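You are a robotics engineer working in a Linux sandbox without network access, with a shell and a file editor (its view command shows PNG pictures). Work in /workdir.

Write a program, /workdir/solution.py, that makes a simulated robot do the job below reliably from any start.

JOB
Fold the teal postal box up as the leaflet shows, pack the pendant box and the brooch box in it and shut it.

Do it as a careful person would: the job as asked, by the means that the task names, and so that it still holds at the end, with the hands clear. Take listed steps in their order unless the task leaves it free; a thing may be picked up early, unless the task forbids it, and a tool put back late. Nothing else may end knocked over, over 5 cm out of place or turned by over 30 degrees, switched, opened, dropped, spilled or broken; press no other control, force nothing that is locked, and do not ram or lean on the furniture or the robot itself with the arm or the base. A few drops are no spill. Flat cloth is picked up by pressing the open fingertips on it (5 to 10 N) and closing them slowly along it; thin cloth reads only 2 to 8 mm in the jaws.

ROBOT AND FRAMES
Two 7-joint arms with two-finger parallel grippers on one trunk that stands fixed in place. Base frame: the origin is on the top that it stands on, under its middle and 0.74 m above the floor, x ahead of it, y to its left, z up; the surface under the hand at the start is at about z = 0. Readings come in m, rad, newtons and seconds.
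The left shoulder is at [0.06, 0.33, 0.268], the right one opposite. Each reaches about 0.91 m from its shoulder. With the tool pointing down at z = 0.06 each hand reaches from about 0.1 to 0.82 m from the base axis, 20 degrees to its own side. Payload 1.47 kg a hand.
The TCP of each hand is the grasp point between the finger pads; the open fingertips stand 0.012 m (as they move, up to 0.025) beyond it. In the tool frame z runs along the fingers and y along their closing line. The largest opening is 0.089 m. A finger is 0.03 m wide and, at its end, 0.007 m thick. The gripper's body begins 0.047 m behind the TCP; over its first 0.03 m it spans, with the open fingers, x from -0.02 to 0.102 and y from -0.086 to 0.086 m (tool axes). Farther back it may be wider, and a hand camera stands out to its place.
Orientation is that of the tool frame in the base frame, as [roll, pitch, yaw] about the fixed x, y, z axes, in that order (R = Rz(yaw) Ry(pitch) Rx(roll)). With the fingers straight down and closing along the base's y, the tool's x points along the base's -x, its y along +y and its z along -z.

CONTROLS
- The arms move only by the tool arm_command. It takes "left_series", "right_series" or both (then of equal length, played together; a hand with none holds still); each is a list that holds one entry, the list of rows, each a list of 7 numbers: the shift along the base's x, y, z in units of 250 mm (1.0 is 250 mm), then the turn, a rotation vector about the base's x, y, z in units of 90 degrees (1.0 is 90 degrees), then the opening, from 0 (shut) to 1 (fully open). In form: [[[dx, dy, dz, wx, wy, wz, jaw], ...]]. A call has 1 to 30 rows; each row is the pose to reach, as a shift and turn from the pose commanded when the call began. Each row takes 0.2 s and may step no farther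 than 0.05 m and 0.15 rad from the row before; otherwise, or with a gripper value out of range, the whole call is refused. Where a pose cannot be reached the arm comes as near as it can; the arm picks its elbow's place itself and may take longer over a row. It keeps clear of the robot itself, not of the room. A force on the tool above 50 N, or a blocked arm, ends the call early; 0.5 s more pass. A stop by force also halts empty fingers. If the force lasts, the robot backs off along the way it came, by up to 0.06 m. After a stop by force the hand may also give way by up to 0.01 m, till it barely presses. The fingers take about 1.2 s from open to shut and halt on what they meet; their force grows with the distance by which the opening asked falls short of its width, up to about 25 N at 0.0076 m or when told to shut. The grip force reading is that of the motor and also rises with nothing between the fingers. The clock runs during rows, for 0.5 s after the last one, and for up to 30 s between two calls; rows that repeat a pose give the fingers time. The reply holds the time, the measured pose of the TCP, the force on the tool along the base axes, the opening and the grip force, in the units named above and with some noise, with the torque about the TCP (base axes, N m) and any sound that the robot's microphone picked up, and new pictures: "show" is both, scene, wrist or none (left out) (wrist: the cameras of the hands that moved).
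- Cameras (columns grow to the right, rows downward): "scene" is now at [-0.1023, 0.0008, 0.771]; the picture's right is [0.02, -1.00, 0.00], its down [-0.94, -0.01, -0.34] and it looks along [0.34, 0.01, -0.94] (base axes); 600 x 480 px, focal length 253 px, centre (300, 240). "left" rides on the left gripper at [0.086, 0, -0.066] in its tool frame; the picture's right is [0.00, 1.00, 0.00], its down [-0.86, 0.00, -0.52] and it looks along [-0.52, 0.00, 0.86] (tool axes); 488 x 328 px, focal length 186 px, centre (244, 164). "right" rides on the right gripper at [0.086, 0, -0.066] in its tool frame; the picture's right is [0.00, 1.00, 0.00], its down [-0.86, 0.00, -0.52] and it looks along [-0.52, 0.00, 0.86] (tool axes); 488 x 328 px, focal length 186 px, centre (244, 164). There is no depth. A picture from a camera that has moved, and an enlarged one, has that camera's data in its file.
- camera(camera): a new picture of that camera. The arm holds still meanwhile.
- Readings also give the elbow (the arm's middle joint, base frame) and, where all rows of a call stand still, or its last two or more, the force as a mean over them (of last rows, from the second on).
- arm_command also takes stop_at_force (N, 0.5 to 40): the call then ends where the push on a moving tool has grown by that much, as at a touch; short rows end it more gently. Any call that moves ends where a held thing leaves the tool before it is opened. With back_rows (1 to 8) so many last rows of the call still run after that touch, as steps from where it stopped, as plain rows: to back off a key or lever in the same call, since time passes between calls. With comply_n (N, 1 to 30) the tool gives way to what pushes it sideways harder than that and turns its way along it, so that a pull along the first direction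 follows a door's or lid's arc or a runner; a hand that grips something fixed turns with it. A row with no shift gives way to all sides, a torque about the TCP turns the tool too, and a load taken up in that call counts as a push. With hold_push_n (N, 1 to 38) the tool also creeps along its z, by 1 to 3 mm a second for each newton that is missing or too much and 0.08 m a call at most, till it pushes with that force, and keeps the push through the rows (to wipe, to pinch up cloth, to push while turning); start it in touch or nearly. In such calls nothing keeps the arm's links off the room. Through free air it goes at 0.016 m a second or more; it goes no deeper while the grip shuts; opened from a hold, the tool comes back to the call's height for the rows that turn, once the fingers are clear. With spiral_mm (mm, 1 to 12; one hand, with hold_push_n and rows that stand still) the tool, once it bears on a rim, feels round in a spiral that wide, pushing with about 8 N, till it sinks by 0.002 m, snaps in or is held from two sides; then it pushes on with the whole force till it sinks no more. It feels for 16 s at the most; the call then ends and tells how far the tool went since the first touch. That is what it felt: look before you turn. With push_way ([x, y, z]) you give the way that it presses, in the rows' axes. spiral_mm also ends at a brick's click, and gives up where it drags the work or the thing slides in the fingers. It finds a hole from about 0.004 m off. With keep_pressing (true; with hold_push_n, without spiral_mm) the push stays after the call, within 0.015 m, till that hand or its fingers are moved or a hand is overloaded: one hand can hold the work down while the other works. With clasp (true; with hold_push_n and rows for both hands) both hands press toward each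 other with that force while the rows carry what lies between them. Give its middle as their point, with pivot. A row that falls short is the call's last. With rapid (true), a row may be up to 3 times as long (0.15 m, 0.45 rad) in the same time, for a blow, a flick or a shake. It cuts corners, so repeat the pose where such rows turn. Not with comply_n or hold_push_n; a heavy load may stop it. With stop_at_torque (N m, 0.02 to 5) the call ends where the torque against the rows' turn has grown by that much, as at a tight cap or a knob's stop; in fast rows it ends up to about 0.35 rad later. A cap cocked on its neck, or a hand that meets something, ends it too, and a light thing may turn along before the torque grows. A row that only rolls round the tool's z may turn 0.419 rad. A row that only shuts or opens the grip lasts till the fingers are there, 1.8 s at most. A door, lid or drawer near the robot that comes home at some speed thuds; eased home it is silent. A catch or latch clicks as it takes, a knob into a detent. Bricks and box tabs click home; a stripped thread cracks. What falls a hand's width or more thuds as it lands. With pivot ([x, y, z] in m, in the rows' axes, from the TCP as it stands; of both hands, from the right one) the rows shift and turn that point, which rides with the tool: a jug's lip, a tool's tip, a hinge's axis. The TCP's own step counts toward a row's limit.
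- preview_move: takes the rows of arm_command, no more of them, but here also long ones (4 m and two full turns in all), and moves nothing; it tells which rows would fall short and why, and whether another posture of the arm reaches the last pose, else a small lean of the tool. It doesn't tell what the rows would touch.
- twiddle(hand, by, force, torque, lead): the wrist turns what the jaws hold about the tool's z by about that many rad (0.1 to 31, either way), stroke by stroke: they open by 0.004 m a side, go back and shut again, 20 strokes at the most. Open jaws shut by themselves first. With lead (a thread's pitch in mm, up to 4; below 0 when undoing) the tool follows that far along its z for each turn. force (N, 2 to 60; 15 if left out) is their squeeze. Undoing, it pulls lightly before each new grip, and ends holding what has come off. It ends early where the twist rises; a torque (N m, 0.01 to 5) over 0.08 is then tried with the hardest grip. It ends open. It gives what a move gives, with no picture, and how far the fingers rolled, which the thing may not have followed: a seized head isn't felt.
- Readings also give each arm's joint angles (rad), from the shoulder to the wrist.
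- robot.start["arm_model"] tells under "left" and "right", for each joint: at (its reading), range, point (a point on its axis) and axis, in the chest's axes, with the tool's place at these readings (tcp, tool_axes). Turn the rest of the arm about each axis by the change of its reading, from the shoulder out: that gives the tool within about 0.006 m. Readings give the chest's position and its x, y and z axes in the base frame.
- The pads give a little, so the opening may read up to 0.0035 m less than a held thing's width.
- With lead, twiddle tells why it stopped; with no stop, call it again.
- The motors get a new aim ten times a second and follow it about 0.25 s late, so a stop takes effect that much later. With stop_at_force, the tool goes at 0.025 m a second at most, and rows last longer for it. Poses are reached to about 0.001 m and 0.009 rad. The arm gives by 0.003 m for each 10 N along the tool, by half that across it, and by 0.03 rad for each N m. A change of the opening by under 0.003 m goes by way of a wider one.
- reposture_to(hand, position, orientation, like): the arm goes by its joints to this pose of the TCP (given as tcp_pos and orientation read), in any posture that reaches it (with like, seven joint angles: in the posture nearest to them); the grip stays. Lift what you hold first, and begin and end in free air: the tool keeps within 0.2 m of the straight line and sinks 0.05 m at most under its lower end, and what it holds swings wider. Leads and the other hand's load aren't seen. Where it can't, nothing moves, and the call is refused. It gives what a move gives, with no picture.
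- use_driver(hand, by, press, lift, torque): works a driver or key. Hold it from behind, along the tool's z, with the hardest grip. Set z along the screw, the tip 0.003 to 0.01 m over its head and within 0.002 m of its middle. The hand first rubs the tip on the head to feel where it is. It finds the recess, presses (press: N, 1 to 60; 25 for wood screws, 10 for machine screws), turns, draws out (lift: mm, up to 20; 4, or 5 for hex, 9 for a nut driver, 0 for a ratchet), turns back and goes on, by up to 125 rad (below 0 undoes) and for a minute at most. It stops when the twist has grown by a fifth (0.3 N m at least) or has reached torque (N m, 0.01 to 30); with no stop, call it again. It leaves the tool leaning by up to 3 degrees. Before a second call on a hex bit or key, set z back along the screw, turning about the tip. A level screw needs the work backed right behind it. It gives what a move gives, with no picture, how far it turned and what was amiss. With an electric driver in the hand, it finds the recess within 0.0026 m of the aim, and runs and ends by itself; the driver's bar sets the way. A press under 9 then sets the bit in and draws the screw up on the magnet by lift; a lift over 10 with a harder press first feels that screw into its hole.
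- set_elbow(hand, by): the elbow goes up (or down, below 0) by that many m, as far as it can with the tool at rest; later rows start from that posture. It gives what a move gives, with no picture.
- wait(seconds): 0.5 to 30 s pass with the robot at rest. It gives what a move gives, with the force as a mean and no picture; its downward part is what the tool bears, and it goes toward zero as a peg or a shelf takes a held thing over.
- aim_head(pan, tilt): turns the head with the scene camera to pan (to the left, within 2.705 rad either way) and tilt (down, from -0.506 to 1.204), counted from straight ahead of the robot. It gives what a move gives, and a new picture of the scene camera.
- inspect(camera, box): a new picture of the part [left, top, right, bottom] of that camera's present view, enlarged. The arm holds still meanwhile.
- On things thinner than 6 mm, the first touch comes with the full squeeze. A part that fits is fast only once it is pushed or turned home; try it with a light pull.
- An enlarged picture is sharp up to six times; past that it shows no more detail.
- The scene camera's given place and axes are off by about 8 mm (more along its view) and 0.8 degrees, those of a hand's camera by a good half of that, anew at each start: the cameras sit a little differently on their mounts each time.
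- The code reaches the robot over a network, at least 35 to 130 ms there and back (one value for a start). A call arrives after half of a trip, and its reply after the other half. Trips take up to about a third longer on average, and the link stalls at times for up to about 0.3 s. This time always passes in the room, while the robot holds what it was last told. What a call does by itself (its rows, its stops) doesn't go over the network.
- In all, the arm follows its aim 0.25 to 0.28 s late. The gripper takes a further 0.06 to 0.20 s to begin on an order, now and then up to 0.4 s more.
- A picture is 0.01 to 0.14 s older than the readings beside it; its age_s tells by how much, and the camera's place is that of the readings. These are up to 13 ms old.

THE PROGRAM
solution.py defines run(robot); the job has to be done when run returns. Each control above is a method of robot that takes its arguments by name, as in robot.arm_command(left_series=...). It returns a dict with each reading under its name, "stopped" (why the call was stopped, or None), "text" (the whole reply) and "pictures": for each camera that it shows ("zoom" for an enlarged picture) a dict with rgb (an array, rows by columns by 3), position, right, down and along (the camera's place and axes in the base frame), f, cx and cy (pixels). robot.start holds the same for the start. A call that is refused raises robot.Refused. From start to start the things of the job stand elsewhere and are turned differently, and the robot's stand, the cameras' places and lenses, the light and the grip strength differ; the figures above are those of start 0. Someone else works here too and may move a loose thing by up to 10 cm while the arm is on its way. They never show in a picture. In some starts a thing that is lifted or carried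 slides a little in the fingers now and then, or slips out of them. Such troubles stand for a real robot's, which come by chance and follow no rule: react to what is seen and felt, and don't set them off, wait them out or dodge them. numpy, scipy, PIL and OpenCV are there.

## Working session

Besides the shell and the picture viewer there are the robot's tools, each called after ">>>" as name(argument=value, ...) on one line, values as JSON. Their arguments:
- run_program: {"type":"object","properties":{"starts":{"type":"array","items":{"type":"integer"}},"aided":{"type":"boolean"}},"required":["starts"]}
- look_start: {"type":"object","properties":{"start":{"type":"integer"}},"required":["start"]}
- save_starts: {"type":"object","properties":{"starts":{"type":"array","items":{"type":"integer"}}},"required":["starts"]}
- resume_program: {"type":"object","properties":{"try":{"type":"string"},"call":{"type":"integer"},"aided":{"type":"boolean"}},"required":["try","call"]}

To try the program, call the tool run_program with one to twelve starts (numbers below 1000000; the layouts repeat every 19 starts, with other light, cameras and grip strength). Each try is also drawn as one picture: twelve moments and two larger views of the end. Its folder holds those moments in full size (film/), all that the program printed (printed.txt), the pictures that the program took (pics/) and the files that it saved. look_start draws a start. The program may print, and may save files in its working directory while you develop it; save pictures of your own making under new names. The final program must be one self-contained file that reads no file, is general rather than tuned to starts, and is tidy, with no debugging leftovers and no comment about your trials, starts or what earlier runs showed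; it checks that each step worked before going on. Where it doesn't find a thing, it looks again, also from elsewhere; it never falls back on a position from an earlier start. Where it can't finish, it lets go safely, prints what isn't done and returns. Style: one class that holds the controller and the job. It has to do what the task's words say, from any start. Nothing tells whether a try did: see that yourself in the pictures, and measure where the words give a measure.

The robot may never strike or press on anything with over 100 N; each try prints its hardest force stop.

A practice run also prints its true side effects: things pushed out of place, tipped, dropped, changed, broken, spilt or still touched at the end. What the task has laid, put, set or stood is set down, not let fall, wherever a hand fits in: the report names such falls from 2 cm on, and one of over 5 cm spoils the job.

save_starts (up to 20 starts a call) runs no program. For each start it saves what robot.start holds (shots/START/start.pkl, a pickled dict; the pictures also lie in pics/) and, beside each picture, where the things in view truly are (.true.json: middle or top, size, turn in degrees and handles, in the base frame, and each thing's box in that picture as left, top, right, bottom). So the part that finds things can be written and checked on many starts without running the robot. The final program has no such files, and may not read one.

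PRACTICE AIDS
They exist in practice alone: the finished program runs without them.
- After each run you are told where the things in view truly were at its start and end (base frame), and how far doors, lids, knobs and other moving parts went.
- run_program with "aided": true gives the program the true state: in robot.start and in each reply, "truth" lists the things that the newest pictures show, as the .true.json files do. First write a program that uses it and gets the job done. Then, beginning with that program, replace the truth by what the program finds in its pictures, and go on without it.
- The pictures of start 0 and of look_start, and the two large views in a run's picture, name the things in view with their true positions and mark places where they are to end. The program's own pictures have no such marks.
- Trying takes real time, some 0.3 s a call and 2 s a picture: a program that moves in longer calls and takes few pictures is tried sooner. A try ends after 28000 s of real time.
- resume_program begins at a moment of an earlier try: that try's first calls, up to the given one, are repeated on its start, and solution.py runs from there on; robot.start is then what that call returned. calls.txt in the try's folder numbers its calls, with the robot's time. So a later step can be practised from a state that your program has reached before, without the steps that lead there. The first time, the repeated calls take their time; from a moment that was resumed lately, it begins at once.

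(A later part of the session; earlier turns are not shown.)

```bash
cd /workdir && cat src/a_head.py src/b_class.py src/c_arms.py
```

```text
"""Fold the teal postal box, pack the pendant box and the brooch box in it and shut it.

Lengths are in mm and angles in degrees; only joint angles are in rad. The box frame has its
origin under the middle of the box's floor, with u to the right, v toward the lid and z up. A
pose on the table is (x, y, yaw). A way point gives the middle between the fingertips, the
tool's axes and the opening.
"""
import itertools
import re
from collections import namedtuple
from functools import partial

import cv2
import numpy as np
from scipy import ndimage, optimize, sparse
from scipy.sparse.csgraph import dijkstra
from scipy.spatial import cKDTree
from scipy.spatial.transform import Rotation

HANDS = ('left', 'right')
OTHER = {'left': 'right', 'right': 'left'}
SIDE = {'left': -1, 'right': 1}
OPEN = 89.0
UP = np.array([0.0, 0.0, 1.0])

TABLE = (1200, 800)
LEAFLET = (420, 193, 265, 134)  # width, depth, height, run of the sloping sheet
ITEMS = {'pendant box': (52, 78, 18), 'brooch box': (50, 50, 18)}
CARD = 3.0
MAST_SLANT = -0.275
BOX = 'postal box'
STYLES = ((0, 0), (0.7, 0), (-0.7, 0))

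Way = namedtuple('Way', 'tip axes opening')
Panel = namedtuple('Panel', 'parent hinge outward outline')
Solid = namedtuple('Solid', 'planes cut edges points')
View = namedtuple('View', 'camera position axes f centre shape colours hidden')
Option = namedtuple('Option', 'hold path act')
Task = namedtuple('Task', 'name options shapes done')
Fit = namedtuple('Fit', 'quality pose shape')
Plan = namedtuple('Plan', 'option hand postures balls')


def cos(angle):
    return np.cos(np.radians(angle))


def sin(angle):
    return np.sin(np.radians(angle))


def ray(angle):
    return np.stack([cos(angle), sin(angle)], -1)


def turn(vector):
    """The rotation matrix of a rotation vector in degrees."""
    return Rotation.from_rotvec(np.radians(vector)).as_matrix()


def turn_between(first, second):
    """The rotation vector, in degrees, that takes the first axes to the second."""
    return np.degrees(Rotation.from_matrix(second @ np.swapaxes(first, -1, -2)).as_rotvec())


def spin(yaw):
    return turn(np.multiply.outer(yaw, UP))


def wrap(angle, period=360):
    return (angle + period / 2) % period - period / 2


def tool(camera, toward=0, lean=0):
    """Tool axes: fingers down, the hand camera at a bearing, the top leaning toward another."""
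    return turn(lean * np.r_[ray(toward + 90), 0]) @ spin(camera) @ np.diag([1.0, -1.0, -1.0])


def way(point, axes, opening, corner=(0, 0)):
    """The way point that puts a corner (tool x, y) of the fingertips' plane on a point."""
    return Way(np.asarray(point, float) - axes[:, :2] @ corner, axes, opening)


def touching(point, normal, axes, opening):
    """The way point at which the fingertips touch a face at a point."""
    corners = np.array([(x, y * (opening / 2 + 6.5)) for x in (-15, 15) for y in (-1, 1)])
    heights = corners @ (normal @ axes[:, :2])
    weights = np.exp((heights.min() - heights) / 0.3)
    return way(point, axes, opening, weights @ corners / weights.sum())


def raised(point, height):
    return point._replace(tip=point.tip * [1, 1, 0] + height * UP)


def lifted(point, height):
    return point._replace(tip=point.tip + np.multiply.outer(height, UP))


def place(points, pose):
    """Points of a thing in the base frame, for one pose or an array of them."""
    pose = np.asarray(pose, float)
    return points @ np.swapaxes(spin(pose[..., 2]), -1, -2) + (pose * [1, 1, 0])[..., None, :]


def local(points, pose):
    return (points - [pose[0], pose[1], 0]) @ spin(pose[2])


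def placed(point, pose):
    return Way(place(point.tip[None], pose)[..., 0, :], spin(pose[..., 2]) @ point.axes,
               point.opening)


def between(first, second, share):
    return Way(first.tip + share * (second.tip - first.tip),
               turn(share * turn_between(first.axes, second.axes)) @ first.axes,
               first.opening + share * (second.opening - first.opening))


def spaced(path, step, swing):
    """A path with way points put in, so that none is over a step or a swing from the last."""
    points = [path[0]]
    for first, second in zip(path, path[1:]):
        count = int(max(np.linalg.norm(second.tip - first.tip) / step,
                        np.linalg.norm(turn_between(first.axes, second.axes)) / swing) - 1e-6) + 1
        points += [between(first, second, (i + 1) / count) for i in range(count)]
    return points


def pose_change(first, second):
    return np.concatenate([(second - first)[..., :2], wrap(second - first)[..., 2:]], -1)


def pose_distance(first, second):
    return np.linalg.norm(pose_change(first, second) * [1, 1, 3], axis=-1)


def finger_reach(opening):
    """How far the fingertips stand beyond the TCP; they swing on 55 mm links."""
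    return np.sqrt(55 ** 2 - (opening / 2 - 9.035) ** 2) - 30.04


def block_distance(points, middle, half):
    beyond = np.abs(points - middle) - half
    return np.linalg.norm(np.maximum(beyond, 0), axis=-1) + np.minimum(beyond.max(-1), 0)


def gap(first, second):
    """The least gap between two sets of balls (x, y, z, radius)."""
    first, second = np.float32(first), np.swapaxes(np.float32(second), -1, -2)
    squares = ((first[..., :3] ** 2).sum(-1, keepdims=True) - 2 * first[..., :3] @ second[..., :3, :]
               + (second[..., :3, :] ** 2).sum(-2, keepdims=True))
    return ((np.sqrt(np.abs(squares)) - second[..., 3:, :]).min(-1) - first[..., 3]).min(-1)


def as_balls(points):
    return np.concatenate([points, np.zeros_like(points[..., :1])], -1)


def blank():
    """The panels of the flat blank, each with the crease that joins it to its parent."""
    def mirrored(half):
        return half + [(-u, v) for u, v in half[::-1]]

    panels = {
        'floor': Panel(None, (0, 64), 270, mirrored([(86.5, -64), (86.5, 64)])),
        'front wall': Panel('floor', (0, -64), 270, mirrored([(87.5, -64), (87.5, -109.2)])),
        'wall top': Panel('front wall', (0, -109.2), 270,
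                          mirrored([(86, -109.2), (86, -115.7)])),
        'inner wall': Panel('wall top', (0, -115.7), 270,
                            mirrored([(83.5, -115.7), (81, -158.5)])),
        'back wall': Panel('floor', (0, 64), 90, mirrored([(86, 64), (86, 109.3)])),
        'lid': Panel('back wall', (0, 109.3), 90, mirrored([(82, 109.3), (82, 227)])),
        'flap': Panel('lid', (0, 227), 90, mirrored([(76, 227), (65.5, 264)]))}
    for name, s in SIDE.items():
        side, outward = f'{name} side', 90 - 90 * s
        panels[side] = Panel('floor', (86.5 * s, 0), outward, [
            (u * s, v) for u, v in [(86.5, -61), (131, -61), (131, 61), (86.5, 61)]])
        for ear, t, tip in (('front', -1, 119), ('back', 1, 113)):
            panels[f'{name} {ear} ear'] = Panel(side, (109 * s, 61 * t), 180 - 90 * t, [
                (u * s, v * t) for u, v in
                [(89.5, 61), (129.5, 61), (129.5, tip - 20), (120.5, tip), (89.5, tip)]])
        panels[f'{name} wing'] = Panel('lid', (82 * s, 181), outward, [
            (u * s, v) for u, v in
            [(82, 115), (94, 120), (104, 130), (118.5, 156), (118.5, 206), (82, 220)]])
    return panels


def solid(outline, height, creases=()):
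    """A convex prism: its planes, which of them show cut card, and samples of its shape."""
    corners = np.array(outline, float)
    planes, cut, edges = [(0, 0, 1, height), (0, 0, -1, 0)], [False, False], []
    for first, second in zip(corners, np.roll(corners, -1, 0)):
        length = np.linalg.norm(second - first)
        along = (second - first) / length
        normal = np.array([along[1], -along[0]])
        normal *= np.sign(normal @ (first - corners.mean(0)))
        planes.append((*normal, 0, normal @ first))
        cut.append(bool(creases) and not any(
            np.abs((np.array([first, second]) - hinge) @ ray(outward)).max() < 0.1
            for hinge, outward in creases))
        count = int(length / 4) + 1
        edges += [(*(first + along * length * (i + 0.5) / count), z, *along, 0)
                  for i in range(count) for z in (0, height)]
    low, high = corners.min(0), corners.max(0)
    grid = np.array(list(itertools.product(
        *(np.linspace(a + 1, b - 1, int((b - a) / 18) + 2) for a, b in zip(low, high)), [height])))
    planes = np.array(planes, float)
    inside = (grid @ planes[:, :3].T <= planes[:, 3]).all(1)
    return Solid(planes, np.array(cut), np.array(edges), grid[inside])


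PANELS = blank()
SOLIDS = {name: solid(panel.outline, CARD, [(other.hinge, other.outward)
                                            for other in PANELS.values()
                                            if other is panel or other.parent == name])
          for name, panel in PANELS.items()}
SOLIDS.update({name: solid([(a / 2, b / 2), (-a / 2, b / 2), (-a / 2, -b / 2), (a / 2, -b / 2)], c)
               for name, (a, b, c) in ITEMS.items()})


class Setback(Exception):
    """A step didn't go as planned."""


class BoxFolder:
    """The controller of both arms, and the job."""

    def __init__(self, robot):
        self.robot = robot
        self.reading = robot.start
        self.arms = {hand: self.read_arm(hand) for hand in HANDS}
        self.aim = {hand: self.measured(hand) for hand in HANDS}
        self.mounts = {camera: np.zeros(6) for camera in ('scene', *HANDS)}
        self.greys = {camera: (np.zeros(2), 120) for camera in self.mounts}
        self.table = np.array([100.0, 0.0, 90.0])
        self.edge_heights = np.zeros(4)
        self.leaflet = None
        self.poses = dict.fromkeys([BOX, *ITEMS])
        self.folds = dict.fromkeys([*PANELS, 'reared'], 0.0)
        self.stops = {hand: self.free_postures(hand) for hand in HANDS}

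    @property
    def pose(self):
        return self.poses[BOX]

    def joints(self, hand):
        return np.array([self.reading[f'{hand}_joint angles']])

    def measured(self, hand):
        axes = Rotation.from_euler('xyz', self.reading[f'{hand}_orientation']).as_matrix()
        opening = np.clip(self.reading[f'{hand}_gripper_width'] * 1000, 0, OPEN)
        tcp = np.array(self.reading[f'{hand}_tcp_pos']) * 1000
        return Way(tcp + axes[:, 2] * finger_reach(opening), axes, opening)

    def tip(self, hand):
        return local(self.measured(hand).tip, self.pose)

    def force(self, hand):
        return self.reading[f'{hand}_force'] @ spin(self.pose[2])

    # Arms and clearances

    def read_arm(self, hand):
        model, chest = self.robot.start['arm_model'][hand], self.robot.start['chest position']
        points = (np.array(model['point']) + chest) * 1000
        axes = np.array(model['axis'])
        axes /= np.linalg.norm(axes, axis=1, keepdims=True)
        twists = np.zeros((7, 4, 4))
        twists[:, :3, :3] = np.cross(np.eye(3), axes[:, None])
        twists[:, :3, 3] = np.cross(points, axes)
        end = np.eye(4)
        end[:3, :3] = Rotation.from_matrix(np.transpose(model['tool_axes'])).as_matrix()
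        end[:3, 3] = (np.array(model['tcp']) + chest) * 1000
        return {'points': points, 'axes': axes, 'twists': twists, 'end': end,
                'at': np.array(model['at']), 'range': np.array(model['range'])}

    def links(self, hand, joints):
        """Points and directions of the joints' axes, the TCP and the tool's axes."""
        arm, frame, points, axes = self.arms[hand], np.eye(4), [], []
        for i, twist in enumerate(arm['twists']):
            angle = (joints[:, i] - arm['at'][i])[:, None, None]
            frame = frame @ (np.eye(4) + np.sin(angle) * twist
                             + (1 - np.cos(angle)) * (twist @ twist))
            points.append(frame[:, :3, :3] @ arm['points'][i] + frame[:, :3, 3])
            axes.append(frame[:, :3, :3] @ arm['axes'][i])
        frame = frame @ arm['end']
        return np.stack(points, 1), np.stack(axes, 1), frame[:, :3, 3], frame[:, :3, :3]

    def follow(self, hand, joints, point, rounds=3, free=np.ones(7)):
        """Joint angles at a way point, by least joint motion, as the robot itself moves."""
        tcp = point.tip - point.axes[..., 2] * finger_reach(point.opening)
        for done in range(rounds + 1):
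            points, axes, at, now = self.links(hand, joints)
            miss = np.c_[(tcp - at) / 1000, np.radians(turn_between(now, point.axes))]
            if done == rounds or np.abs(miss).max() < 3e-4:
                break
            rates = np.concatenate([np.cross(axes, at[:, None] - points) / 1000, axes], 2)
            rates *= free[:, None]
            square = np.swapaxes(rates, 1, 2) @ rates + 1e-5 * np.eye(6)
            step = (rates @ np.linalg.solve(square, miss[..., None]))[..., 0]
            joints = joints + step * np.minimum(1, 0.4 / np.abs(step).max(1, keepdims=True))
        return joints, np.abs(miss).max(1) < 4e-3

    def posture(self, hand, point, style=(0, 0)):
        """Joint angles at a way point; style is the elbow's swivel and the forearm's roll."""
        tip, axes = np.reshape(point.tip, (-1, 3)), np.reshape(point.axes, (-1, 3, 3))
        out = tip - 270 * axes[:, :, 2] - self.arms[hand]['points'][0]
        bearing = np.arctan2(out[:, 1], out[:, 0])
        far = np.hypot(out[:, 0], out[:, 1])
        joints = np.zeros((len(tip), 7))
        joints[:, 0] = SIDE[hand] * bearing - style[0]
        joints[:, 1] = np.interp(far, (200, 700), (-0.4, 0.8))
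        joints[:, 2], joints[:, 4] = style
        joints[:, 3] = np.interp(far, (200, 700), (2.9, 1.4))
        joints[:, 5] = np.interp(far, (200, 700), (0.6, 1.0))
        camera = np.arctan2(axes[:, 1, 0], axes[:, 0, 0])
        joints[:, 6] = SIDE[hand] * (bearing - camera) + style[1]
        joints, found = self.follow(hand, joints, Way(tip, axes, point.opening), 12,
                                    np.arange(7) != 2)
        joints[:, ::2] = wrap(joints[:, ::2], 2 * np.pi)
        return joints, found

    def joint_room(self, hand, joints):
        """What is left, in rad, before the nearest joint limit or a stretched elbow."""
        low, high = self.arms[hand]['range'].T
        room = np.minimum(joints - low, high - joints)
        room[..., 3] = 2 * np.minimum(room[..., 3], joints[..., 3] - 0.82)
        return room.min(-1)

    @staticmethod
    def hand_balls(point):
        """Balls that fill the gripper; the first four are the fingers."""
        half, back = point.opening / 2, finger_reach(point.opening)
        balls = [(0, s * (half + 4), -z, 15) for z in (12, 34) for s in (-1, 1)]
        balls += [(0, s * (half + 24), -54, 18) for s in (-1, 1)]
        balls += [(0, s * (half / 2 + 32), -back - 55, 20) for s in (-1, 1)]
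        balls += [(x, y, z - back, r) for x, y, z, r in (
            (1, -24, -73, 28), (1, 24, -73, 28), (1, -22, -102, 30), (1, 22, -102, 30),
            (0, 0, -132, 42), (0, 0, -172, 42), (0, 0, -212, 43), (0, 0, -254, 44),
            (-42, 0, -93, 21), (-42, 0, -110, 21), (88, 0, -83, 27), (54, 0, -108, 20))]
        balls = np.array(balls, float)
        middles = balls[:, :3] @ np.swapaxes(point.axes, -1, -2) + point.tip[..., None, :]
        return np.concatenate([middles, balls[:, 3:] + 0 * middles[..., :1]], -1)

    @staticmethod
    def arm_balls(hand, points, axes):
        """Seventeen balls that fill the arm; the first five are its foot and shoulder."""
        shoulder, upper, elbow, wrist = (points[:, i] for i in (1, 2, 3, 4))
        hump, along = -SIDE[hand] * axes, SIDE[hand] * axes[:, 4]
        balls = [(shoulder - UP * z, r) for z, r in ((245, 62), (170, 52), (90, 54), (0, 58))]
        balls += [(shoulder - 85 * hump[:, 1], 56),
                  (0.7 * shoulder + 0.3 * upper - 75 * hump[:, 1], 58),
                  (0.5 * shoulder + 0.5 * upper - 25 * hump[:, 1], 58), (0.2 * shoulder + 0.8 * upper, 52),
                  (elbow, 56), (elbow + 75 * hump[:, 3], 60),
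                  (wrist - 270 * along + 35 * hump[:, 3], 58)]
        balls += [(wrist - d * along, 46) for d in (210, 160, 110)]
        balls += [(wrist - 60 * along + 35 * hump[:, 5], 44), (wrist + 55 * hump[:, 5], 42),
                  (wrist, 42)]
        return np.stack([np.c_[middle, np.full(len(points), r)] for middle, r in balls], 1)

    def balls(self, hand, joints, opening):
        """Balls that fill an arm and its gripper, for each set of joint angles."""
        points, axes, tcp, now = self.links(hand, joints)
        point = Way(tcp + now[..., 2] * finger_reach(opening), now, opening)
        return np.concatenate([self.arm_balls(hand, points, axes), self.hand_balls(point)], 1)

    def balls_now(self, hand):
        return self.balls(hand, self.joints(hand), self.measured(hand).opening)[0]

    def leaflet_distance(self, points):
        width, depth, height, run = LEAFLET
        a, b, z = np.moveaxis(local(points, self.leaflet), -1, 0)
        front = (z * run - b * height) / np.hypot(run, height)
        beyond = np.stack([np.abs(a) - width / 2, np.max([front, b - depth, z - height], 0)])
        return np.linalg.norm(np.maximum(beyond, 0), axis=0) + np.minimum(beyond.max(0), 0)

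    def beyond_edges(self, points):
        """How far points lie beyond the table's four edges."""
        a, b, _ = np.moveaxis(local(points, self.table), -1, 0)
        return np.stack([a, b, -a, -b], -1) - np.tile(TABLE, 2) / 2

    def room(self, balls, ignore=()):
        """The gap between balls and the walls, the leaflet, the mast and the small boxes."""
        points = balls[..., :3]
        x, y, z = np.moveaxis(points, -1, 0)
        over_edges = np.maximum(-self.beyond_edges(points), z[..., None] - self.edge_heights)
        mast = np.min([np.hypot(x - MAST_SLANT * np.maximum(z - 120, 0), y) - 22,
                       np.maximum(np.hypot(x, y) - 52, z - 100),
                       block_distance(points, (-20, 0, 105), (92, 26, 17))], 0)
        flat = z + balls[..., 3] < CARD + 1  # flat card slides under the mast's foot
        distances = [over_edges.min(-1), np.where(flat, np.inf, mast)]
        if self.leaflet is not None:
            distances.append(self.leaflet_distance(points))
        distances += [block_distance(local(points, self.poses[item]), 0, np.divide(size, (2, 2, 1)))
                      for item, size in ITEMS.items()
                      if item not in ignore and self.poses[item] is not None]
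        return (np.min(distances, 0) - balls[..., 3]).min(-1)

    def foot(self, hand):
        return np.array([(*self.arms[hand]['points'][0, :2], z, r)
                         for z, r in ((5, 68), (60, 54), (120, 52), (180, 54), (268, 58))])

    def clearance(self, hand, balls, ignore=()):
        """The gap between an arm and all that stands still, but for the postal box."""
        wrist_down, above_fingers = balls[..., 14:, :], balls[..., 21:, :]
        return np.min([self.room(balls[..., 4:, :], ignore), gap(wrist_down, balls[..., :7, :]),
                       gap(balls[..., 7:, :], self.foot(OTHER[hand])),
                       (above_fingers[..., 2] - above_fingers[..., 3]).min(-1) + 15], 0)

    def box_room(self, points, poses):
        """The gap between points of the postal box and all else, the table's rim included."""
        balls = as_balls(place(points, poses))
        lying = np.where(points[:, 2] < 8, -self.beyond_edges(balls[..., :3]).max(-1), np.inf)
        feet = np.r_[self.foot('left'), self.foot('right')]
        return np.min([self.room(balls, self.contents()), gap(balls, feet), lying.min(-1)], 0)
```

```bash
cd /workdir && cat src/d_shape.py src/e_vision.py
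```

```text
    # The shapes of the things

    def frames(self, thing, pose, folds=None):
        """The axes and origin, in the base frame, of each rigid part of a thing."""
        whole = spin(pose[2]), np.array([pose[0], pose[1], 0.0])
        if thing != BOX:
            on_floor = self.pose is not None and (abs(local(whole[1], self.pose)) < 64).all()
            return {thing: (whole[0], whole[1] + on_floor * CARD * UP)}
        folds = {**self.folds, **(folds or {})}
        folds['floor'] = folds['back wall'] * folds['reared']
        frames = {}
        for name, panel in PANELS.items():
            axes, origin = frames.get(panel.parent, whole)
            bent = axes @ turn(folds[name] * np.r_[ray(panel.outward - 90), 0])
            frames[name] = bent, origin + (axes - bent) @ [*panel.hinge, CARD / 2]
        return frames

    def surface(self, thing, pose=(0, 0, 0), folds=None):
        return np.concatenate([SOLIDS[name].points @ axes.T + origin
                               for name, (axes, origin) in self.frames(thing, pose, folds).items()])

    def contents(self):
        """The small boxes that lie in the postal box, clear of where its wings and flap go."""
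        return [item for item in ITEMS
                if self.poses[item] is not None and self.folds['inner wall'] > 60
                and (np.abs(local(self.surface(item, self.poses[item]), self.pose)[:, :2])
                     < (76, 48)).all()]

    def note(self, thing, pose):
        """Note a thing's new pose; what is packed goes along with the postal box."""
        for item in self.contents() if thing == BOX else ():
            x, y, yaw = self.poses[item]
            self.poses[item] = (place(local(np.array([(x, y, 0)]), self.pose), pose)[0]
                                + (yaw + pose[2] - self.pose[2]) * UP)
        self.poses[thing] = pose

    @staticmethod
    def shows_face(frames, eye, rays):
        """Which rays first meet a coloured face, rather than a cut edge or nothing."""
        depth, face = np.full(len(rays), np.inf), np.zeros(len(rays), bool)
        for name, (axes, origin) in frames.items():
            planes = SOLIDS[name].planes
            normals = planes[:, :3] @ axes.T
            rate = rays @ normals.T + 1e-12
            reach = (planes[:, 3] - normals @ (eye - origin)) / rate
            entries = np.where(rate < 0, reach, -np.inf)
            entry = entries.max(1)
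            hit = (entry > 0) & (entry < np.minimum(depth, np.where(rate > 0, reach, np.inf).min(1)))
            depth[hit] = entry[hit]
            face[hit] = ~SOLIDS[name].cut[entries[hit].argmax(1)]
        return face

    # Vision

    def eye(self, view, mount=None):
        """A camera's place and axes, corrected for the way it sits on its mount."""
        mount = self.mounts[view.camera] if mount is None else mount
        return view.position + mount[3:] @ view.axes, turn(mount[:3]) @ view.axes

    def project(self, view, points, mount=None):
        position, axes = self.eye(view, mount)
        seen = (points - position) @ axes.T
        return view.centre + view.f * seen[..., :2] / np.maximum(seen[..., 2:], 1e-3)

    def rays(self, view, pixels=None):
        if pixels is None:
            pixels = np.stack(np.indices(view.shape)[::-1], -1)
        flat = (pixels - view.centre) / view.f
        rays = np.concatenate([flat, np.ones_like(flat[..., :1])], -1) @ self.eye(view)[1]
        return rays / np.linalg.norm(rays, axis=-1, keepdims=True)

    def on_table(self, view):
        """Which pixels look toward the table top."""
        position, rays = self.eye(view)[0], self.rays(view)
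        ground = position - rays * position[2] / np.minimum(rays[..., 2:], -1e-3)
        return self.beyond_edges(ground).max(-1) < -10

    @staticmethod
    def sample(image, pixels, outside=0):
        flat = np.clip(pixels, -1e4, 1e4).reshape(-1, 2)
        return ndimage.map_coordinates(image, flat.T[::-1], np.float32, order=1, cval=outside
                                       ).reshape(pixels.shape[:-1])

    def see(self, camera, picture=None):
        """A picture as maps of the colours that matter, and of what the robot hides."""
        picture = picture or self.call('camera', camera=camera)['pictures'][camera]
        view = View(camera, np.array(picture['position']) * 1000,
                    np.array([picture[axis] for axis in ('right', 'down', 'along')]),
                    picture['f'], np.array([picture['cx'], picture['cy']]) - 0.5,
                    picture['rgb'].shape[:2], None, None)
        position, rays = self.eye(view)[0], self.rays(view).astype(np.float32)
        balls = [ball for hand in HANDS for ball in self.balls_now(hand)]
        balls += [(MAST_SLANT * z, 0, 120 + z, 22) for z in range(0, 560, 20)]
        balls += [(x, 0, 105, 33) for x in range(-95, 60, 25)] + [(0, 0, 5, 56)]
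        hidden = np.zeros(view.shape, bool)
        for *middle, radius in balls:
            middle = np.float32(middle - position)
            if middle @ middle > (radius + 15) ** 2:
                hidden |= rays @ middle > np.sqrt(middle @ middle - (radius + 2) ** 2)

        rgb = cv2.GaussianBlur(picture['rgb'].astype(np.float32), (0, 0), 0.7) + 6
        tint = np.log(rgb[..., [0, 2]] / rgb[..., 1:2])
        plain = (np.abs(tint).max(-1) < 0.2) & ~hidden & (rgb.max(-1) < 255)
        top = plain & self.on_table(view)
        if top.sum() > 2000:
            self.greys[camera] = np.median(tint[top], 0), np.median(rgb[top, 1])
        grey, brightness = self.greys[camera]
        red, blue = np.moveaxis(tint - grey, -1, 0)
        dark = (rgb.max(-1) < 0.3 * brightness) & (np.maximum(abs(red), abs(blue)) < 0.2)
        hidden |= ndimage.binary_dilation(ndimage.binary_opening(dark, iterations=2), iterations=3)
        soft_red, soft_blue = (cv2.GaussianBlur(part, (0, 0), 1.2) for part in (red, blue))
        pale = (np.abs(soft_red - 0.02) < 0.07) & (rgb.max(-1) < 258)
        glare = np.clip((rgb[..., :2].min(-1) - max(212, brightness + 20)) / 28, 0, 1)
        cream = np.clip((-blue - 0.04) / 0.13, 0, 1) * (np.abs(red - 0.03) < 0.16)
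        colours = {
            BOX: np.clip((blue - red - 2 * np.abs(blue)) / 0.5 - 0.05, 0, 1),
            'pendant box': np.maximum(cream, glare),
            'brooch box': np.clip(np.minimum(red / 0.28, blue / 0.36), 0, 1),
            'grey': pale & (np.abs(soft_blue) < 0.035),
            'beige': pale & (np.abs(soft_blue + 0.1) < 0.055),
            'green': (soft_red < -0.12) & (soft_blue < -0.15),
            'wood': (soft_red > 0.12) & (soft_blue < -0.2)}
        return view._replace(colours={k: v.astype(np.float32) for k, v in colours.items()},
                             hidden=hidden)

    def covered(self, view, points, grow):
        """The pixels of the convex shape spanned by some points."""
        mask = np.zeros(view.shape, np.uint8)
        pixels = self.project(view, points)
        pixels = pixels[np.abs(pixels).max(1) < 1e4]
        if len(pixels) > 2:
            cv2.fillConvexPoly(mask, cv2.convexHull(pixels.round().astype(np.int32)), 1)
        return cv2.dilate(mask, np.ones((2 * grow + 1,) * 2)) > 0

    @staticmethod
    def leaflet_points(border=None):
        """Points all over the leaflet's sheet, or along a line that far outside its edge."""
        width, _, height, run = LEAFLET
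        a, b = np.meshgrid(np.linspace(-1, 1, 21), np.linspace(-1, 1, 15))
        length = np.hypot(run, height)
        if border is not None:
            rim = np.maximum(abs(a), abs(b)) == 1
            a, b = a[rim] * (1 + 2 * border / width), b[rim] * (1 + 2 * border / length)
        return np.stack([a * width, (b + 1) * run, (b + 1) * height], -1).reshape(-1, 3) / 2

    def masked(self, view, thing):
        """The view with the other known things hidden too."""
        hidden = view.hidden.copy()
        if self.leaflet is not None:
            hidden |= self.covered(view, place(self.leaflet_points(), self.leaflet), 2)
        for item in ITEMS:
            if item != thing and self.poses[item] is not None:
                hidden |= self.covered(view, self.surface(item, self.poses[item]), 2)
        if thing != BOX and self.pose is not None:
            for name, (axes, origin) in self.frames(BOX, self.pose).items():
                points = SOLIDS[name].edges[:, :3] @ axes.T + origin
                if points[:, 2].max() > 15:
                    hidden |= self.covered(view, points, 1)
        return view._replace(hidden=hidden)

    def search(self, evidence, points, middle, spans, steps, signs=1):
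        """The pose that puts points on the best evidence in the views, and how good that is."""
        best, spans, steps = np.array(middle, float), np.array(spans), np.array(steps, float)
        for level in range(3):
            poses = best + np.array(list(itertools.product(
                *(step * np.arange(-(span // step), span // step + 1)
                  for span, step in zip(spans, steps)))))
            few = points[::max(1, len(points) * len(poses) // 3_000_000)]
            scores, areas = np.zeros((2, len(poses)))
            for view, image in evidence:
                distance = np.linalg.norm(view.position - [best[0], best[1], 0])
                image = cv2.GaussianBlur(np.float32(image), (0, 0),
                                         0.5 + 0.4 * steps[0] * view.f / distance)
                pixels = self.project(view, place(few, poses))
                spread = np.clip(pixels, 0, view.shape[::-1])
                spread -= spread.mean(1, keepdims=True)
                area = np.sqrt(np.abs(np.linalg.det(np.swapaxes(spread, 1, 2) @ spread)))
                scores += area * (self.sample(image, pixels) * signs).mean(1)
                areas += area
            best, spans, steps = poses[scores.argmax()], 1.4 * steps, steps / 3
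        return best, scores.max() / (areas[scores.argmax()] + 1e-9)

    def find_table(self, views):
        """The table top, and how high whatever stands beyond each of its edges."""
        cell, half = 8, 150
        ground = np.dstack([*(np.indices((2 * half + 1,) * 2)[::-1] - half) * cell,
                            np.zeros((2 * half + 1,) * 2)])
        seen = {colour: np.max([self.sample(view.colours[colour] * ~view.hidden,
                                            self.project(view, ground)) for view in views], 0)
                for colour in ('grey', 'beige', 'green', 'wood')}
        evidence = seen['grey'] - 0.7 * seen['beige'] - 2 * (seen['green'] + seen['wood'])
        fits = []
        for yaw in range(0, 180):
            twist = cv2.getRotationMatrix2D((half, half), yaw, 1)
            sums = cv2.blur(cv2.warpAffine(evidence, twist, evidence.shape),
                            (TABLE[0] // cell + 1, TABLE[1] // cell + 1),
                            borderType=cv2.BORDER_CONSTANT)
            _, score, _, spot = cv2.minMaxLoc(sums)
            fits.append((score, *(spin(yaw)[:2, :2] @ (np.array(spot) - half) * cell), yaw))
        self.table = np.array(max(fits)[1:])
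        beyond = self.beyond_edges(ground)
        for edge in range(4):
            strip = (np.abs(beyond[..., edge] - 90) < 60) & (np.sort(beyond)[..., -2] < 0)
            wall, bench, drop = (seen[colour][strip].sum() for colour in ('beige', 'green', 'wood'))
            self.edge_heights[edge] = -1000 if drop > max(wall, bench) else \
                250 if bench > wall else 3000

    def find_leaflet(self, views):
        evidence = []
        for view in views:
            sheet = np.maximum(view.colours['beige'], view.colours[BOX])
            image = np.where(self.on_table(view), sheet, view.colours[BOX])
            image -= view.colours['grey'] + view.colours['green'] + view.colours['wood']
            if self.pose is not None:
                image *= ~self.covered(view, self.surface(BOX, self.pose), 1)
            evidence.append((view, image * ~view.hidden))
        pose, score = self.search(evidence, self.leaflet_points(), self.table,
                                  (560, 560, 180), (35, 35, 12))
        rims = np.array([self.leaflet_points(-7), self.leaflet_points(7)])
        pose, _ = self.search(evidence, rims.reshape(-1, 3), pose, (42, 42, 10), (6, 6, 2),
                              np.repeat([1, -1], rims.shape[1]))
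        self.leaflet = pose if score > 0.1 else None

    def guesses(self, thing, views):
        """Rough poses, anywhere on the table, at which a thing covers its colour in views."""
        evidence, blobs = [], []
        points = self.surface(thing)
        for view in views:
            colour = view.colours[thing] * (self.on_table(view) | (thing == BOX))
            evidence.append((view, (2 * colour - 1) * ~view.hidden))
            solidly = ndimage.binary_opening(colour * ~view.hidden > 0.6, iterations=2)
            _, _, stats, middles = cv2.connectedComponentsWithStats(np.uint8(solidly))
            position = self.eye(view)[0]
            for area, line in zip(stats[1:, 4], self.rays(view, middles[1:])):
                reach = (points[:, 2].mean() - position[2]) / line[2]
                share = area * (reach / view.f) ** 2 / np.ptp(points[:, :2], axis=0).prod()
                blobs.append((abs(np.log(share)), position + reach * line))
        size = np.abs(points[:, :2]).max()
        fits = [self.search(evidence, points, (*middle[:2], yaw), (0.5 * size, 0.5 * size, 45),
                            (size / 14 + 2, size / 14 + 2, 9))
                for _, middle in sorted(blobs, key=lambda blob: blob[0])[:3]
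                for yaw in range(0, 360, 90)]
        return [pose for pose, score in fits if score > 0.2]

    def outline(self, view, frames):
        """Samples of a thing's edges at which its colour should begin or end in a view."""
        names = np.concatenate([[name] * len(SOLIDS[name].edges) for name in frames])
        edges = np.concatenate([SOLIDS[name].edges for name in frames])
        pixels = self.project(view, self.carried(frames, names, edges[:, :3]))
        along = self.project(view, self.carried(frames, names, edges[:, :3] + edges[:, 3:])) - pixels
        across = along[:, ::-1] * [1, -1] / (np.linalg.norm(along, axis=1, keepdims=True) + 1e-9)
        keep = np.flatnonzero(self.sample(view.hidden, pixels, 1) < 0.01)
        ahead, behind = (self.shows_face(frames, self.eye(view)[0],
                                         self.rays(view, pixels[keep] + s * across[keep]))
                         for s in (0.6, -0.6))
        across[keep[behind]] *= -1
        keep = keep[ahead != behind]
        return names[keep], edges[keep, :3], pixels[keep], across[keep]

    @staticmethod
    def carried(frames, names, points):
        moved = np.empty_like(points)
        for name, (axes, origin) in frames.items():
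            mine = names == name
            moved[mine] = points[mine] @ axes.T + origin
        return moved

    def match(self, view, thing, pixels, inward, reach):
        """How far inward the colour really begins at each sample, and how sharply."""
        shifts = np.arange(-reach - 2, reach + 2.1, 0.5)
        line = pixels[:, None] + shifts[:, None] * inward[:, None]
        profile = self.sample(view.colours[thing], line, np.nan)
        profile[self.sample(view.hidden, line) > 0] = np.nan
        rise, shifts = np.nan_to_num(profile[:, 4:] - profile[:, :-4]), shifts[2:-2]
        peak = (rise * np.exp(-0.5 * (shifts / reach) ** 2))[:, 2:-2].argmax(1) + 2
        weights = np.maximum(rise, 1e-6) ** 2 * (np.abs(shifts - shifts[peak, None]) < 1.6)
        return weights @ shifts / weights.sum(1), rise[np.arange(len(peak)), peak]

    def refine(self, thing, views, pose, shape=None, free=(), cameras=(), reaches=(14, 7, 3, 2)):
        """Fit a thing's pose, its free creases and some cameras' mounts to the edges in views.

        The fit's quality is the share of the edges that were met.
        """
        shape = shape or self.folds
        start = np.r_[pose, [shape[name] for name in free], np.zeros(6 * len(cameras))]
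        doubt = np.r_[15, 15, 8, [8] * len(free), np.tile([0.5] * 3 + [5] * 3, len(cameras))]
        values = start.copy()
        count = 3 + len(free)

        def frames(values):
            return self.frames(thing, values[:3], {**shape, **dict(zip(free, values[3:count]))})

        def misses(values, samples):
            mounts, now = dict(zip(cameras, values[count:].reshape(-1, 6))), frames(values)
            return np.concatenate([
                ((self.project(view, self.carried(now, names, points), mounts.get(view.camera))
                  - targets) * inward).sum(1) for view, names, points, targets, inward in samples])

        for reach in reaches:
            samples, expected = [], 1
            self.mounts.update(zip(cameras, values[count:].reshape(-1, 6)))
            for view in views:
                names, points, pixels, inward = self.outline(view, frames(values))
                shift, rise = self.match(view, thing, pixels, inward, reach)
                met, expected = rise > 0.15, expected + len(names)
                samples.append((view, names[met], points[met],
                                (pixels + shift[:, None] * inward)[met], inward[met]))
            miss = misses(values, samples)
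            rates = np.stack([(misses(values + step, samples) - miss) / step.sum()
                              for step in np.diag(doubt / 100)], 1)
            step = np.zeros(len(values))
            for _ in range(8):
                weights = 0.25 / (1 + ((miss + rates @ step) * 4 / reach) ** 2)
                step = -np.linalg.solve((rates.T * weights) @ rates + np.diag(doubt ** -2.0),
                                        (rates.T * weights) @ miss + (values - start) / doubt ** 2)
            values = values + step
        self.mounts.update(zip(cameras, values[count:].reshape(-1, 6)))
        quality = (np.abs(miss + rates @ step) < 1.2).sum() / max(expected, 25)
        return Fit(quality, values[:3], {**shape, **dict(zip(free, values[3:count]))})

    def support(self, views, pose, shape):
        """How well the views bear out the postal box in a pose and shape."""
        frames, total = self.frames(BOX, pose, shape), 0
        for view in views:
            _, _, pixels, inward = self.outline(view, frames)
            total += (np.minimum(self.match(view, BOX, pixels, inward, 1.5)[1], 0.4) - 0.15).sum()
        return total

    def fits(self, thing, views, pose, shapes):
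        """A thing fitted from a pose: the box in its likeliest shape, on its floor and reared."""
        if thing != BOX:
            return [self.refine(thing, views, pose)]
        fits = []
        for reared in (0, 1) if shapes[-1]['back wall'] > 15 else (0,):
            some = [{**shape, 'reared': reared} for shape in shapes]
            near = self.refine(BOX, views, pose, some[-1]).pose
            shape = max(some, key=partial(self.support, views, near))
            free = [name for name in list(PANELS)[1:] if max(each[name] for each in some) > 3]
            fits.append(self.refine(BOX, views, near, shape, free))
        return fits

    def find(self, thing, views, shapes=(), anywhere=True):
        """Seek a thing where it was, else anywhere, and note what is found; whether it was."""
        views, shapes = [self.masked(view, thing) for view in views], shapes or [self.folds]
        fits = [Fit(0, None, None)]
        if self.poses[thing] is not None:
            fits += self.fits(thing, views, self.poses[thing], shapes)
        if anywhere and max(fit.quality for fit in fits) < 0.6:
            fits += [fit for pose in self.guesses(thing, views)
                     for fit in self.fits(thing, views, pose, shapes)]
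        best = max(fits, key=lambda fit: fit.quality)
        self.dev(thing, best)
        if best.quality > 0.5:
            self.note(thing, best.pose)
            self.folds = best.shape
        return best.quality > 0.5
```

```bash
cd /workdir && cat src/f_motion.py src/g_plan.py
```

```text
    # Motion

    def call(self, control, **arguments):
        try:
            reply = getattr(self.robot, control)(**arguments)
        except self.robot.Refused as refusal:
            raise Setback(f'{control} was refused: {refusal}') from refusal
        if 'left_tcp_pos' in reply:
            self.reading = reply
        return reply

    def move(self, hand, path, step=40, swing=7, rest=0, holding=False, **options):
        """Take a hand through way points in the base frame, by steps of a fifth of a second."""
        rows = spaced([self.aim[hand], *path], step, swing)[1:]
        rows += rows[-1:] * rest
        restarts = 0
        while rows:
            start = self.aim[hand]
            tcp = start.tip - start.axes[:, 2] * finger_reach(start.opening)
            opening, series = start.opening, []
            for row in rows[:30]:
                # The gripper makes small changes by way of a wide opening, so they are left out.
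                left = abs(rows[-1].opening - row.opening)
                if abs(row.opening - opening) >= 3.6 and not 0.01 < left < 3.6:
                    opening = row.opening
                shift = row.tip - row.axes[:, 2] * finger_reach(opening) - tcp
                series.append([*shift / 250, *turn_between(start.axes, row.axes) / 90,
                               np.clip(opening / OPEN, 0, 1)])
            reply = self.call('arm_command', **{f'{hand}_series': [np.array(series).tolist()]},
                              **options)
            if not reply['stopped']:
                self.aim[hand] = rows[len(series) - 1]._replace(opening=opening)
                rows = rows[len(series):]
                continue
            done = max(int((re.findall(r'row (\d+)', reply['stopped']) or [1])[0]) - 1, 0)
            helper, press = OTHER[hand], self.aim[OTHER[hand]]
            self.call('wait', seconds=0.6)
            self.aim = {each: self.measured(each) for each in HANDS}
            restarts += 1
            if holding or restarts > 3 or 'held thing' not in reply['stopped']:
                raise Setback(f'the {hand} hand was stopped: {reply["stopped"]}')
            # A stop relaxes both arms, so a hand that held the box down has to press anew.
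            if press.tip[2] < self.aim[helper].tip[2] - 2 and self.force(helper)[2] < 10:
                self.move(helper, [press], 5)
            rows = spaced([self.aim[hand], rows[done]], 10, swing)[1:] + rows[done + 1:]

    def go(self, hand, path, *pace, **options):
        """Take a hand through way points in the box frame."""
        self.move(hand, [placed(point, self.pose) for point in path], *pace, **options)

    def set_jaws(self, hand, opening, rest=1):
        self.move(hand, [self.aim[hand]._replace(opening=opening)], rest=rest)

    def rise(self, hand, height):
        """Loosen the fingers and lift the hand straight up."""
        loose = self.aim[hand]._replace(opening=np.clip(self.aim[hand].opening + 6, 25, OPEN))
        self.move(hand, [lifted(loose, 1), raised(loose, max(height, loose.tip[2]))], 25, rest=1)

    def free_postures(self, hand):
        """Postures in the air, to pass through or to wait in; the first ones are for resting."""
        grid = np.array(list(itertools.product(
            (0, -120, 120), (270, 360, 460), (330, 430, 220), (-10, 15, -35, 40, -60, 70, -85, 100))))
        camera, far, height, bearing = grid.T
        bearing = -SIDE[hand] * bearing
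        tips = np.c_[self.arms[hand]['points'][0, :2] + far[:, None] * ray(bearing), height]
        joints, found = self.posture(hand, Way(tips, spin(bearing + camera) @ tool(0), OPEN))
        return joints[found & (self.joint_room(hand, joints) > 0.15)]

    def airspace(self, hand, joints, other):
        """The clearance of postures on the way, with the other arm's balls where they are."""
        balls = self.balls(hand, joints, self.aim[hand].opening)
        gaps = [self.clearance(hand, balls), gap(balls[:, 4:], other[4:]),
                (balls[:, 17:, 2] - balls[:, 17:, 3]).min(1) - 25]
        if self.pose is not None:
            gaps.append(gap(balls[:, 14:], as_balls(self.surface(BOX, self.pose)[::2])))
        return np.min(gaps, 0)

    def route(self, hand, goal, other):
        """Postures that lead a hand to a goal, each straight from the last; None if none do."""
        ends = np.array([self.joints(hand)[0], goal])
        _, _, tcp, axes = self.links(hand, ends)
        above = [self.follow(hand, ends, Way(tcp + height * UP, axes, OPEN), 8)[0]
                 for height in (70, 150, 240)]
        stops = np.concatenate([ends, *above, self.stops[hand]])
        room = self.airspace(hand, stops, other)
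        if room[1] < 0:
            return None
        limits = np.minimum(room - 3, 20)
        usable = np.flatnonzero((room > 22) & (self.joint_room(hand, stops) > 0.1)
                                | (np.arange(len(stops)) < 8))
        lengths = np.linalg.norm((stops[:, None] - stops) * [3, 3, 2, 2, 1, 1, 0.6], axis=-1)

        def clear(first, second):
            first, second = np.broadcast_arrays(first, second)
            shares = np.linspace(0, 1, int(lengths[first, second].max() * 4) + 3)
            joints = np.linspace(stops[first], stops[second], len(shares), axis=1)
            room = self.airspace(hand, joints.reshape(-1, 7), other).reshape(len(first), -1)
            floor = np.minimum(np.minimum(limits[first], limits[second]), 20)
            return (room > np.maximum(floor, limits[:2].min())[:, None]).all(1)

        for pool in (usable[:2], usable[:8], usable):
            pairs = np.array(list(itertools.product(pool[clear(0, pool)], pool[clear(pool, 1)])))
            first, second = pairs.T
            pairs = pairs[np.argsort(lengths[0, first] + lengths[first, second]
                                     + lengths[second, 1], kind='stable')][:400]
            for some in np.array_split(pairs, len(pairs) // 25 + 1):
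                good = some[clear(*some.T)]
                if len(good):
                    return stops[[i for i in dict.fromkeys(good[0]) if i > 1] + [1]]
        return None

    def swing_through(self, hand, postures):
        """Go by the joints, in hops short enough to keep to the planned way."""
        for goal in postures:
            start = self.joints(hand)[0]
            count = int(np.abs((goal - start) * [1, 1, 1, 1, 0.7, 0.7, 0.5]).max() / 0.8) + 1
            for joints in np.linspace(start, goal, count + 1)[1:]:
                _, _, (tcp,), (axes,) = self.links(hand, joints[None])
                reply = self.call('reposture_to', hand=hand, position=(tcp / 1000).tolist(),
                                  orientation=Rotation.from_matrix(axes).as_euler('xyz').tolist(),
                                  like=joints.tolist())
                if reply['stopped']:
                    self.aim = {each: self.measured(each) for each in HANDS}
                    raise Setback(f'the {hand} arm was stopped: {reply["stopped"]}')
                opening = self.aim[hand].opening
                self.aim[hand] = Way(tcp + axes[:, 2] * finger_reach(opening), axes, opening)

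    def waiting_postures(self, hand, busy):
        """Postures, the nearest first, in which an arm keeps clear of the other's balls."""
        stops = np.r_[self.joints(hand), self.stops[hand]]
        busy = busy[..., 4:, :].reshape(-1, 4)
        room = np.minimum(self.airspace(hand, stops, busy[:5]),
                          gap(self.balls(hand, stops, OPEN)[:, 4:], busy))
        order = np.argsort(np.abs(stops - stops[0]).sum(1) + np.maximum(40 - room, 0))
        return stops[order[room[order] > 10]]

    def rest(self, skip=0):
        """Draw the arms back, out of each other's way and of the scene camera's."""
        for hand in HANDS * 2:
            other = self.balls_now(OTHER[hand])
            for goal in self.stops[hand][self.airspace(hand, self.stops[hand], other) > 35][skip:][:2]:
                if np.abs(goal - self.joints(hand)).max() < 0.1:
                    break
                postures = self.route(hand, goal, other)
                if postures is not None:
                    self.swing_through(hand, postures)
                    break

    def approach(self, goals, busy):
        """Bring the hands to postures, if they can; one without keeps clear of the busy balls."""
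        choices = [goals]
        for afresh in (False, True):
            for hand in set(HANDS) - set(goals):
                waiting = self.waiting_postures(hand, busy)
                choices = [{**goals, hand: posture} for posture in waiting[:36:6]]
            if afresh and choices:
                self.rest()
            for choice, (first, second) in itertools.product(choices, (HANDS, HANDS[::-1])):
                early = self.route(first, choice[first], self.balls_now(second))
                there = self.balls(first, choice[first][None], self.aim[first].opening)[0]
                late = None if early is None else self.route(second, choice[second], there)
                if late is not None:
                    self.swing_through(first, early)
                    self.swing_through(second, late)
                    return True
        return False

    # Planning

    def track(self, hand, points, style, ignore=()):
        """Follow way points, for many cases at once: first postures, balls and clearances."""
        first, reached = self.posture(hand, points[0], style)
        alive, joints = np.flatnonzero(reached), first[reached]
        balls = np.zeros((len(first), len(points), 37, 4), np.float32)
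        room = np.full((len(first), len(points)), -np.inf)
        for i, point in enumerate(points):
            if not len(alive):
                break
            joints, found = self.follow(hand, joints, Way(point.tip[alive], point.axes[alive],
                                                          point.opening))
            balls[alive, i] = self.balls(hand, joints, point.opening)
            room[alive, i] = np.minimum(self.clearance(hand, balls[alive, i], ignore),
                                        200 * (self.joint_room(hand, joints) - 0.06) * found)
            joints, alive = (part[room[alive, i] > 0] for part in (joints, alive))
        return first, balls, room

    def rate(self, task, poses, enough, hands=HANDS):
        """For each pose of the box, the clearance of the best way to do a task, and its plan."""
        sweep = np.stack([self.surface(BOX, folds=shape) for shape in task.shapes])
        sweep = sweep[:, np.ptp(sweep, axis=0).max(1) > 1].reshape(-1, 3)
        limit = np.minimum(self.box_room(sweep[::len(sweep) // 150 + 1], poses), enough) \
            if len(sweep) else np.full(len(poses), enough)
        packed = self.contents()
        best, plans, tracks = np.zeros(len(poses)), [None] * len(poses), {}

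        def tracked(hand, path, style):
            key = hand, id(path), style
            if key not in tracks:
                points = [placed(point, poses) for point in spaced(path, 130, 30)]
                first, balls, room = self.track(hand, points, style, packed)
                low = [self.beyond_edges(point.tip).max(-1) for point, planned
                       in zip(points, spaced(path, 130, 30)) if planned.tip[2] < 4]
                tracks[key] = first, balls, np.min([room.min(1), *np.negative(low)], 0)
            return tracks[key]

        styles = [(work, hold) for work in STYLES for hold in STYLES if STYLES[0] in (work, hold)]
        for (style, hold_style), option, hand in itertools.product(styles, task.options, hands):
            if (best + 3 > limit).all() or not option.hold and hold_style != STYLES[0]:
                continue
            first, balls, room = tracked(hand, option.path, style)
            room, postures = np.minimum(room, limit), {hand: first}
            if option.hold and (room > best + 3).any():
                postures[OTHER[hand]], held, held_room = tracked(OTHER[hand], option.hold, hold_style)
                room = np.minimum(room, held_room)
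                mine = np.flatnonzero(room > best + 3)
                one, two = balls[mine][:, :, None], held[mine][:, None]
                apart = np.minimum(gap(one[..., 4:17, :], two[..., 4:, :]),
                                   gap(one[..., 17:, :], two[..., 4:17, :]))
                room[mine] = np.minimum(room[mine], apart.min((1, 2)))
            for i in np.flatnonzero(room > best + 3):
                best[i] = room[i]
                plans[i] = Plan(option, hand, {k: v[i] for k, v in postures.items()}, balls[i])
        return best, plans

    def carry_grips(self):
        """Ways to take hold of the box: by a side that stands, or else by pressing on it."""
        walls = [s for name, s in SIDE.items() if self.folds[f'{name} side'] > 60]
        axes, origin = self.frames(BOX, (0, 0, 0))['floor']
        if walls:
            return [way(origin + axes @ (87 * s, 0, 22), tool(camera), 36)
                    for s in walls for camera in (90, 270)]
        return [way((0, v, CARD), tool(camera), 70) for v in (-100, 30, 160)
                for camera in (0, 90, 180, 270)]

    def carry_map(self):
        """Poses that the box may take, with a graph of the carries and new grips between them."""
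        counts, steps = np.array([41, 41, 36]), np.array([25, 25, 10])
        cells = np.stack(np.indices(counts), -1).reshape(-1, 3)
        poses = self.pose + (cells - counts // 2) * steps
        points = self.surface(BOX)
        floor = min(12, self.box_room(points[::3], self.pose) - 2)
        keep = np.arange(len(poses))
        for few in (points[:1], points[::25], points[::3]):
            room = self.box_room(few, poses[keep])
            keep, room = keep[room > floor], room[room > floor]
        poses, count = poses[keep], len(keep)
        torus = cKDTree(cells[keep], boxsize=[99, 99, counts[2]])
        first, second = torus.query_pairs(1.8, output_type='ndarray').T
        crowding = 1 + np.maximum(25 - room, 0) / 4
        lengths = pose_distance(poses[first], poses[second]) * (crowding[first] + crowding[second]) / 2
        grips = list(itertools.product(HANDS, self.carry_grips()))
        packed = self.contents()
        edges = []
        for layer, (hand, grip) in enumerate(grips, 1):
            joints, _, room = self.track(hand, [placed(point, poses) for point in
                                                (raised(grip, self.hover()), grip)], STYLES[0], packed)
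            good = room.min(1) > 10
            linked = good[first] & good[second] & (np.abs(joints[first] - joints[second]).max(1) < 1)
            edges.append((first[linked] + layer * count, second[linked] + layer * count,
                          lengths[linked]))
            good = np.flatnonzero(good)
            edges.append((good, good + layer * count, np.full(len(good), 120)))
        first, second, lengths = map(np.concatenate, zip(*edges))
        size = count * (len(grips) + 1)
        return poses, grips, sparse.csr_matrix((lengths, (first, second)), (size, size))

    def best_place(self, stages, poses, costs):
        """Which pose serves the most of the tasks to come, and the cheapest of those."""
        pool = np.flatnonzero(np.isfinite(costs))
        pool = pool[np.argsort(costs[pool])]
        pool = pool[np.unique((np.linspace(0, 1, 500) ** 2 * (len(pool) - 1)).astype(int))]
        shape, chosen, flat = dict(self.folds), None, len(self.carry_grips()) > 4
        for stage in stages:
            tasks = [task for task in (build(shape) for build in stage) if not task.done]
            if not tasks:
                continue
            rooms = np.array([self.rate(task, poses[pool], 18)[0] for task in tasks])
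            served = (rooms >= (15 if chosen is not None else min(15, max(rooms.max(), 8)))).sum(0)
            if not served.any():
                break
            pool = pool[served >= (1 if flat else served.max())]
            chosen = pool[0]
            if flat or served.max() < len(tasks):
                break
            for task in tasks:
                shape = {name: angle if task.shapes[-1][name] == task.shapes[0][name]
                         else task.shapes[-1][name] for name, angle in shape.items()}
        if chosen is None:
            raise Setback('there is no place where the next step can be done')
        return chosen
```

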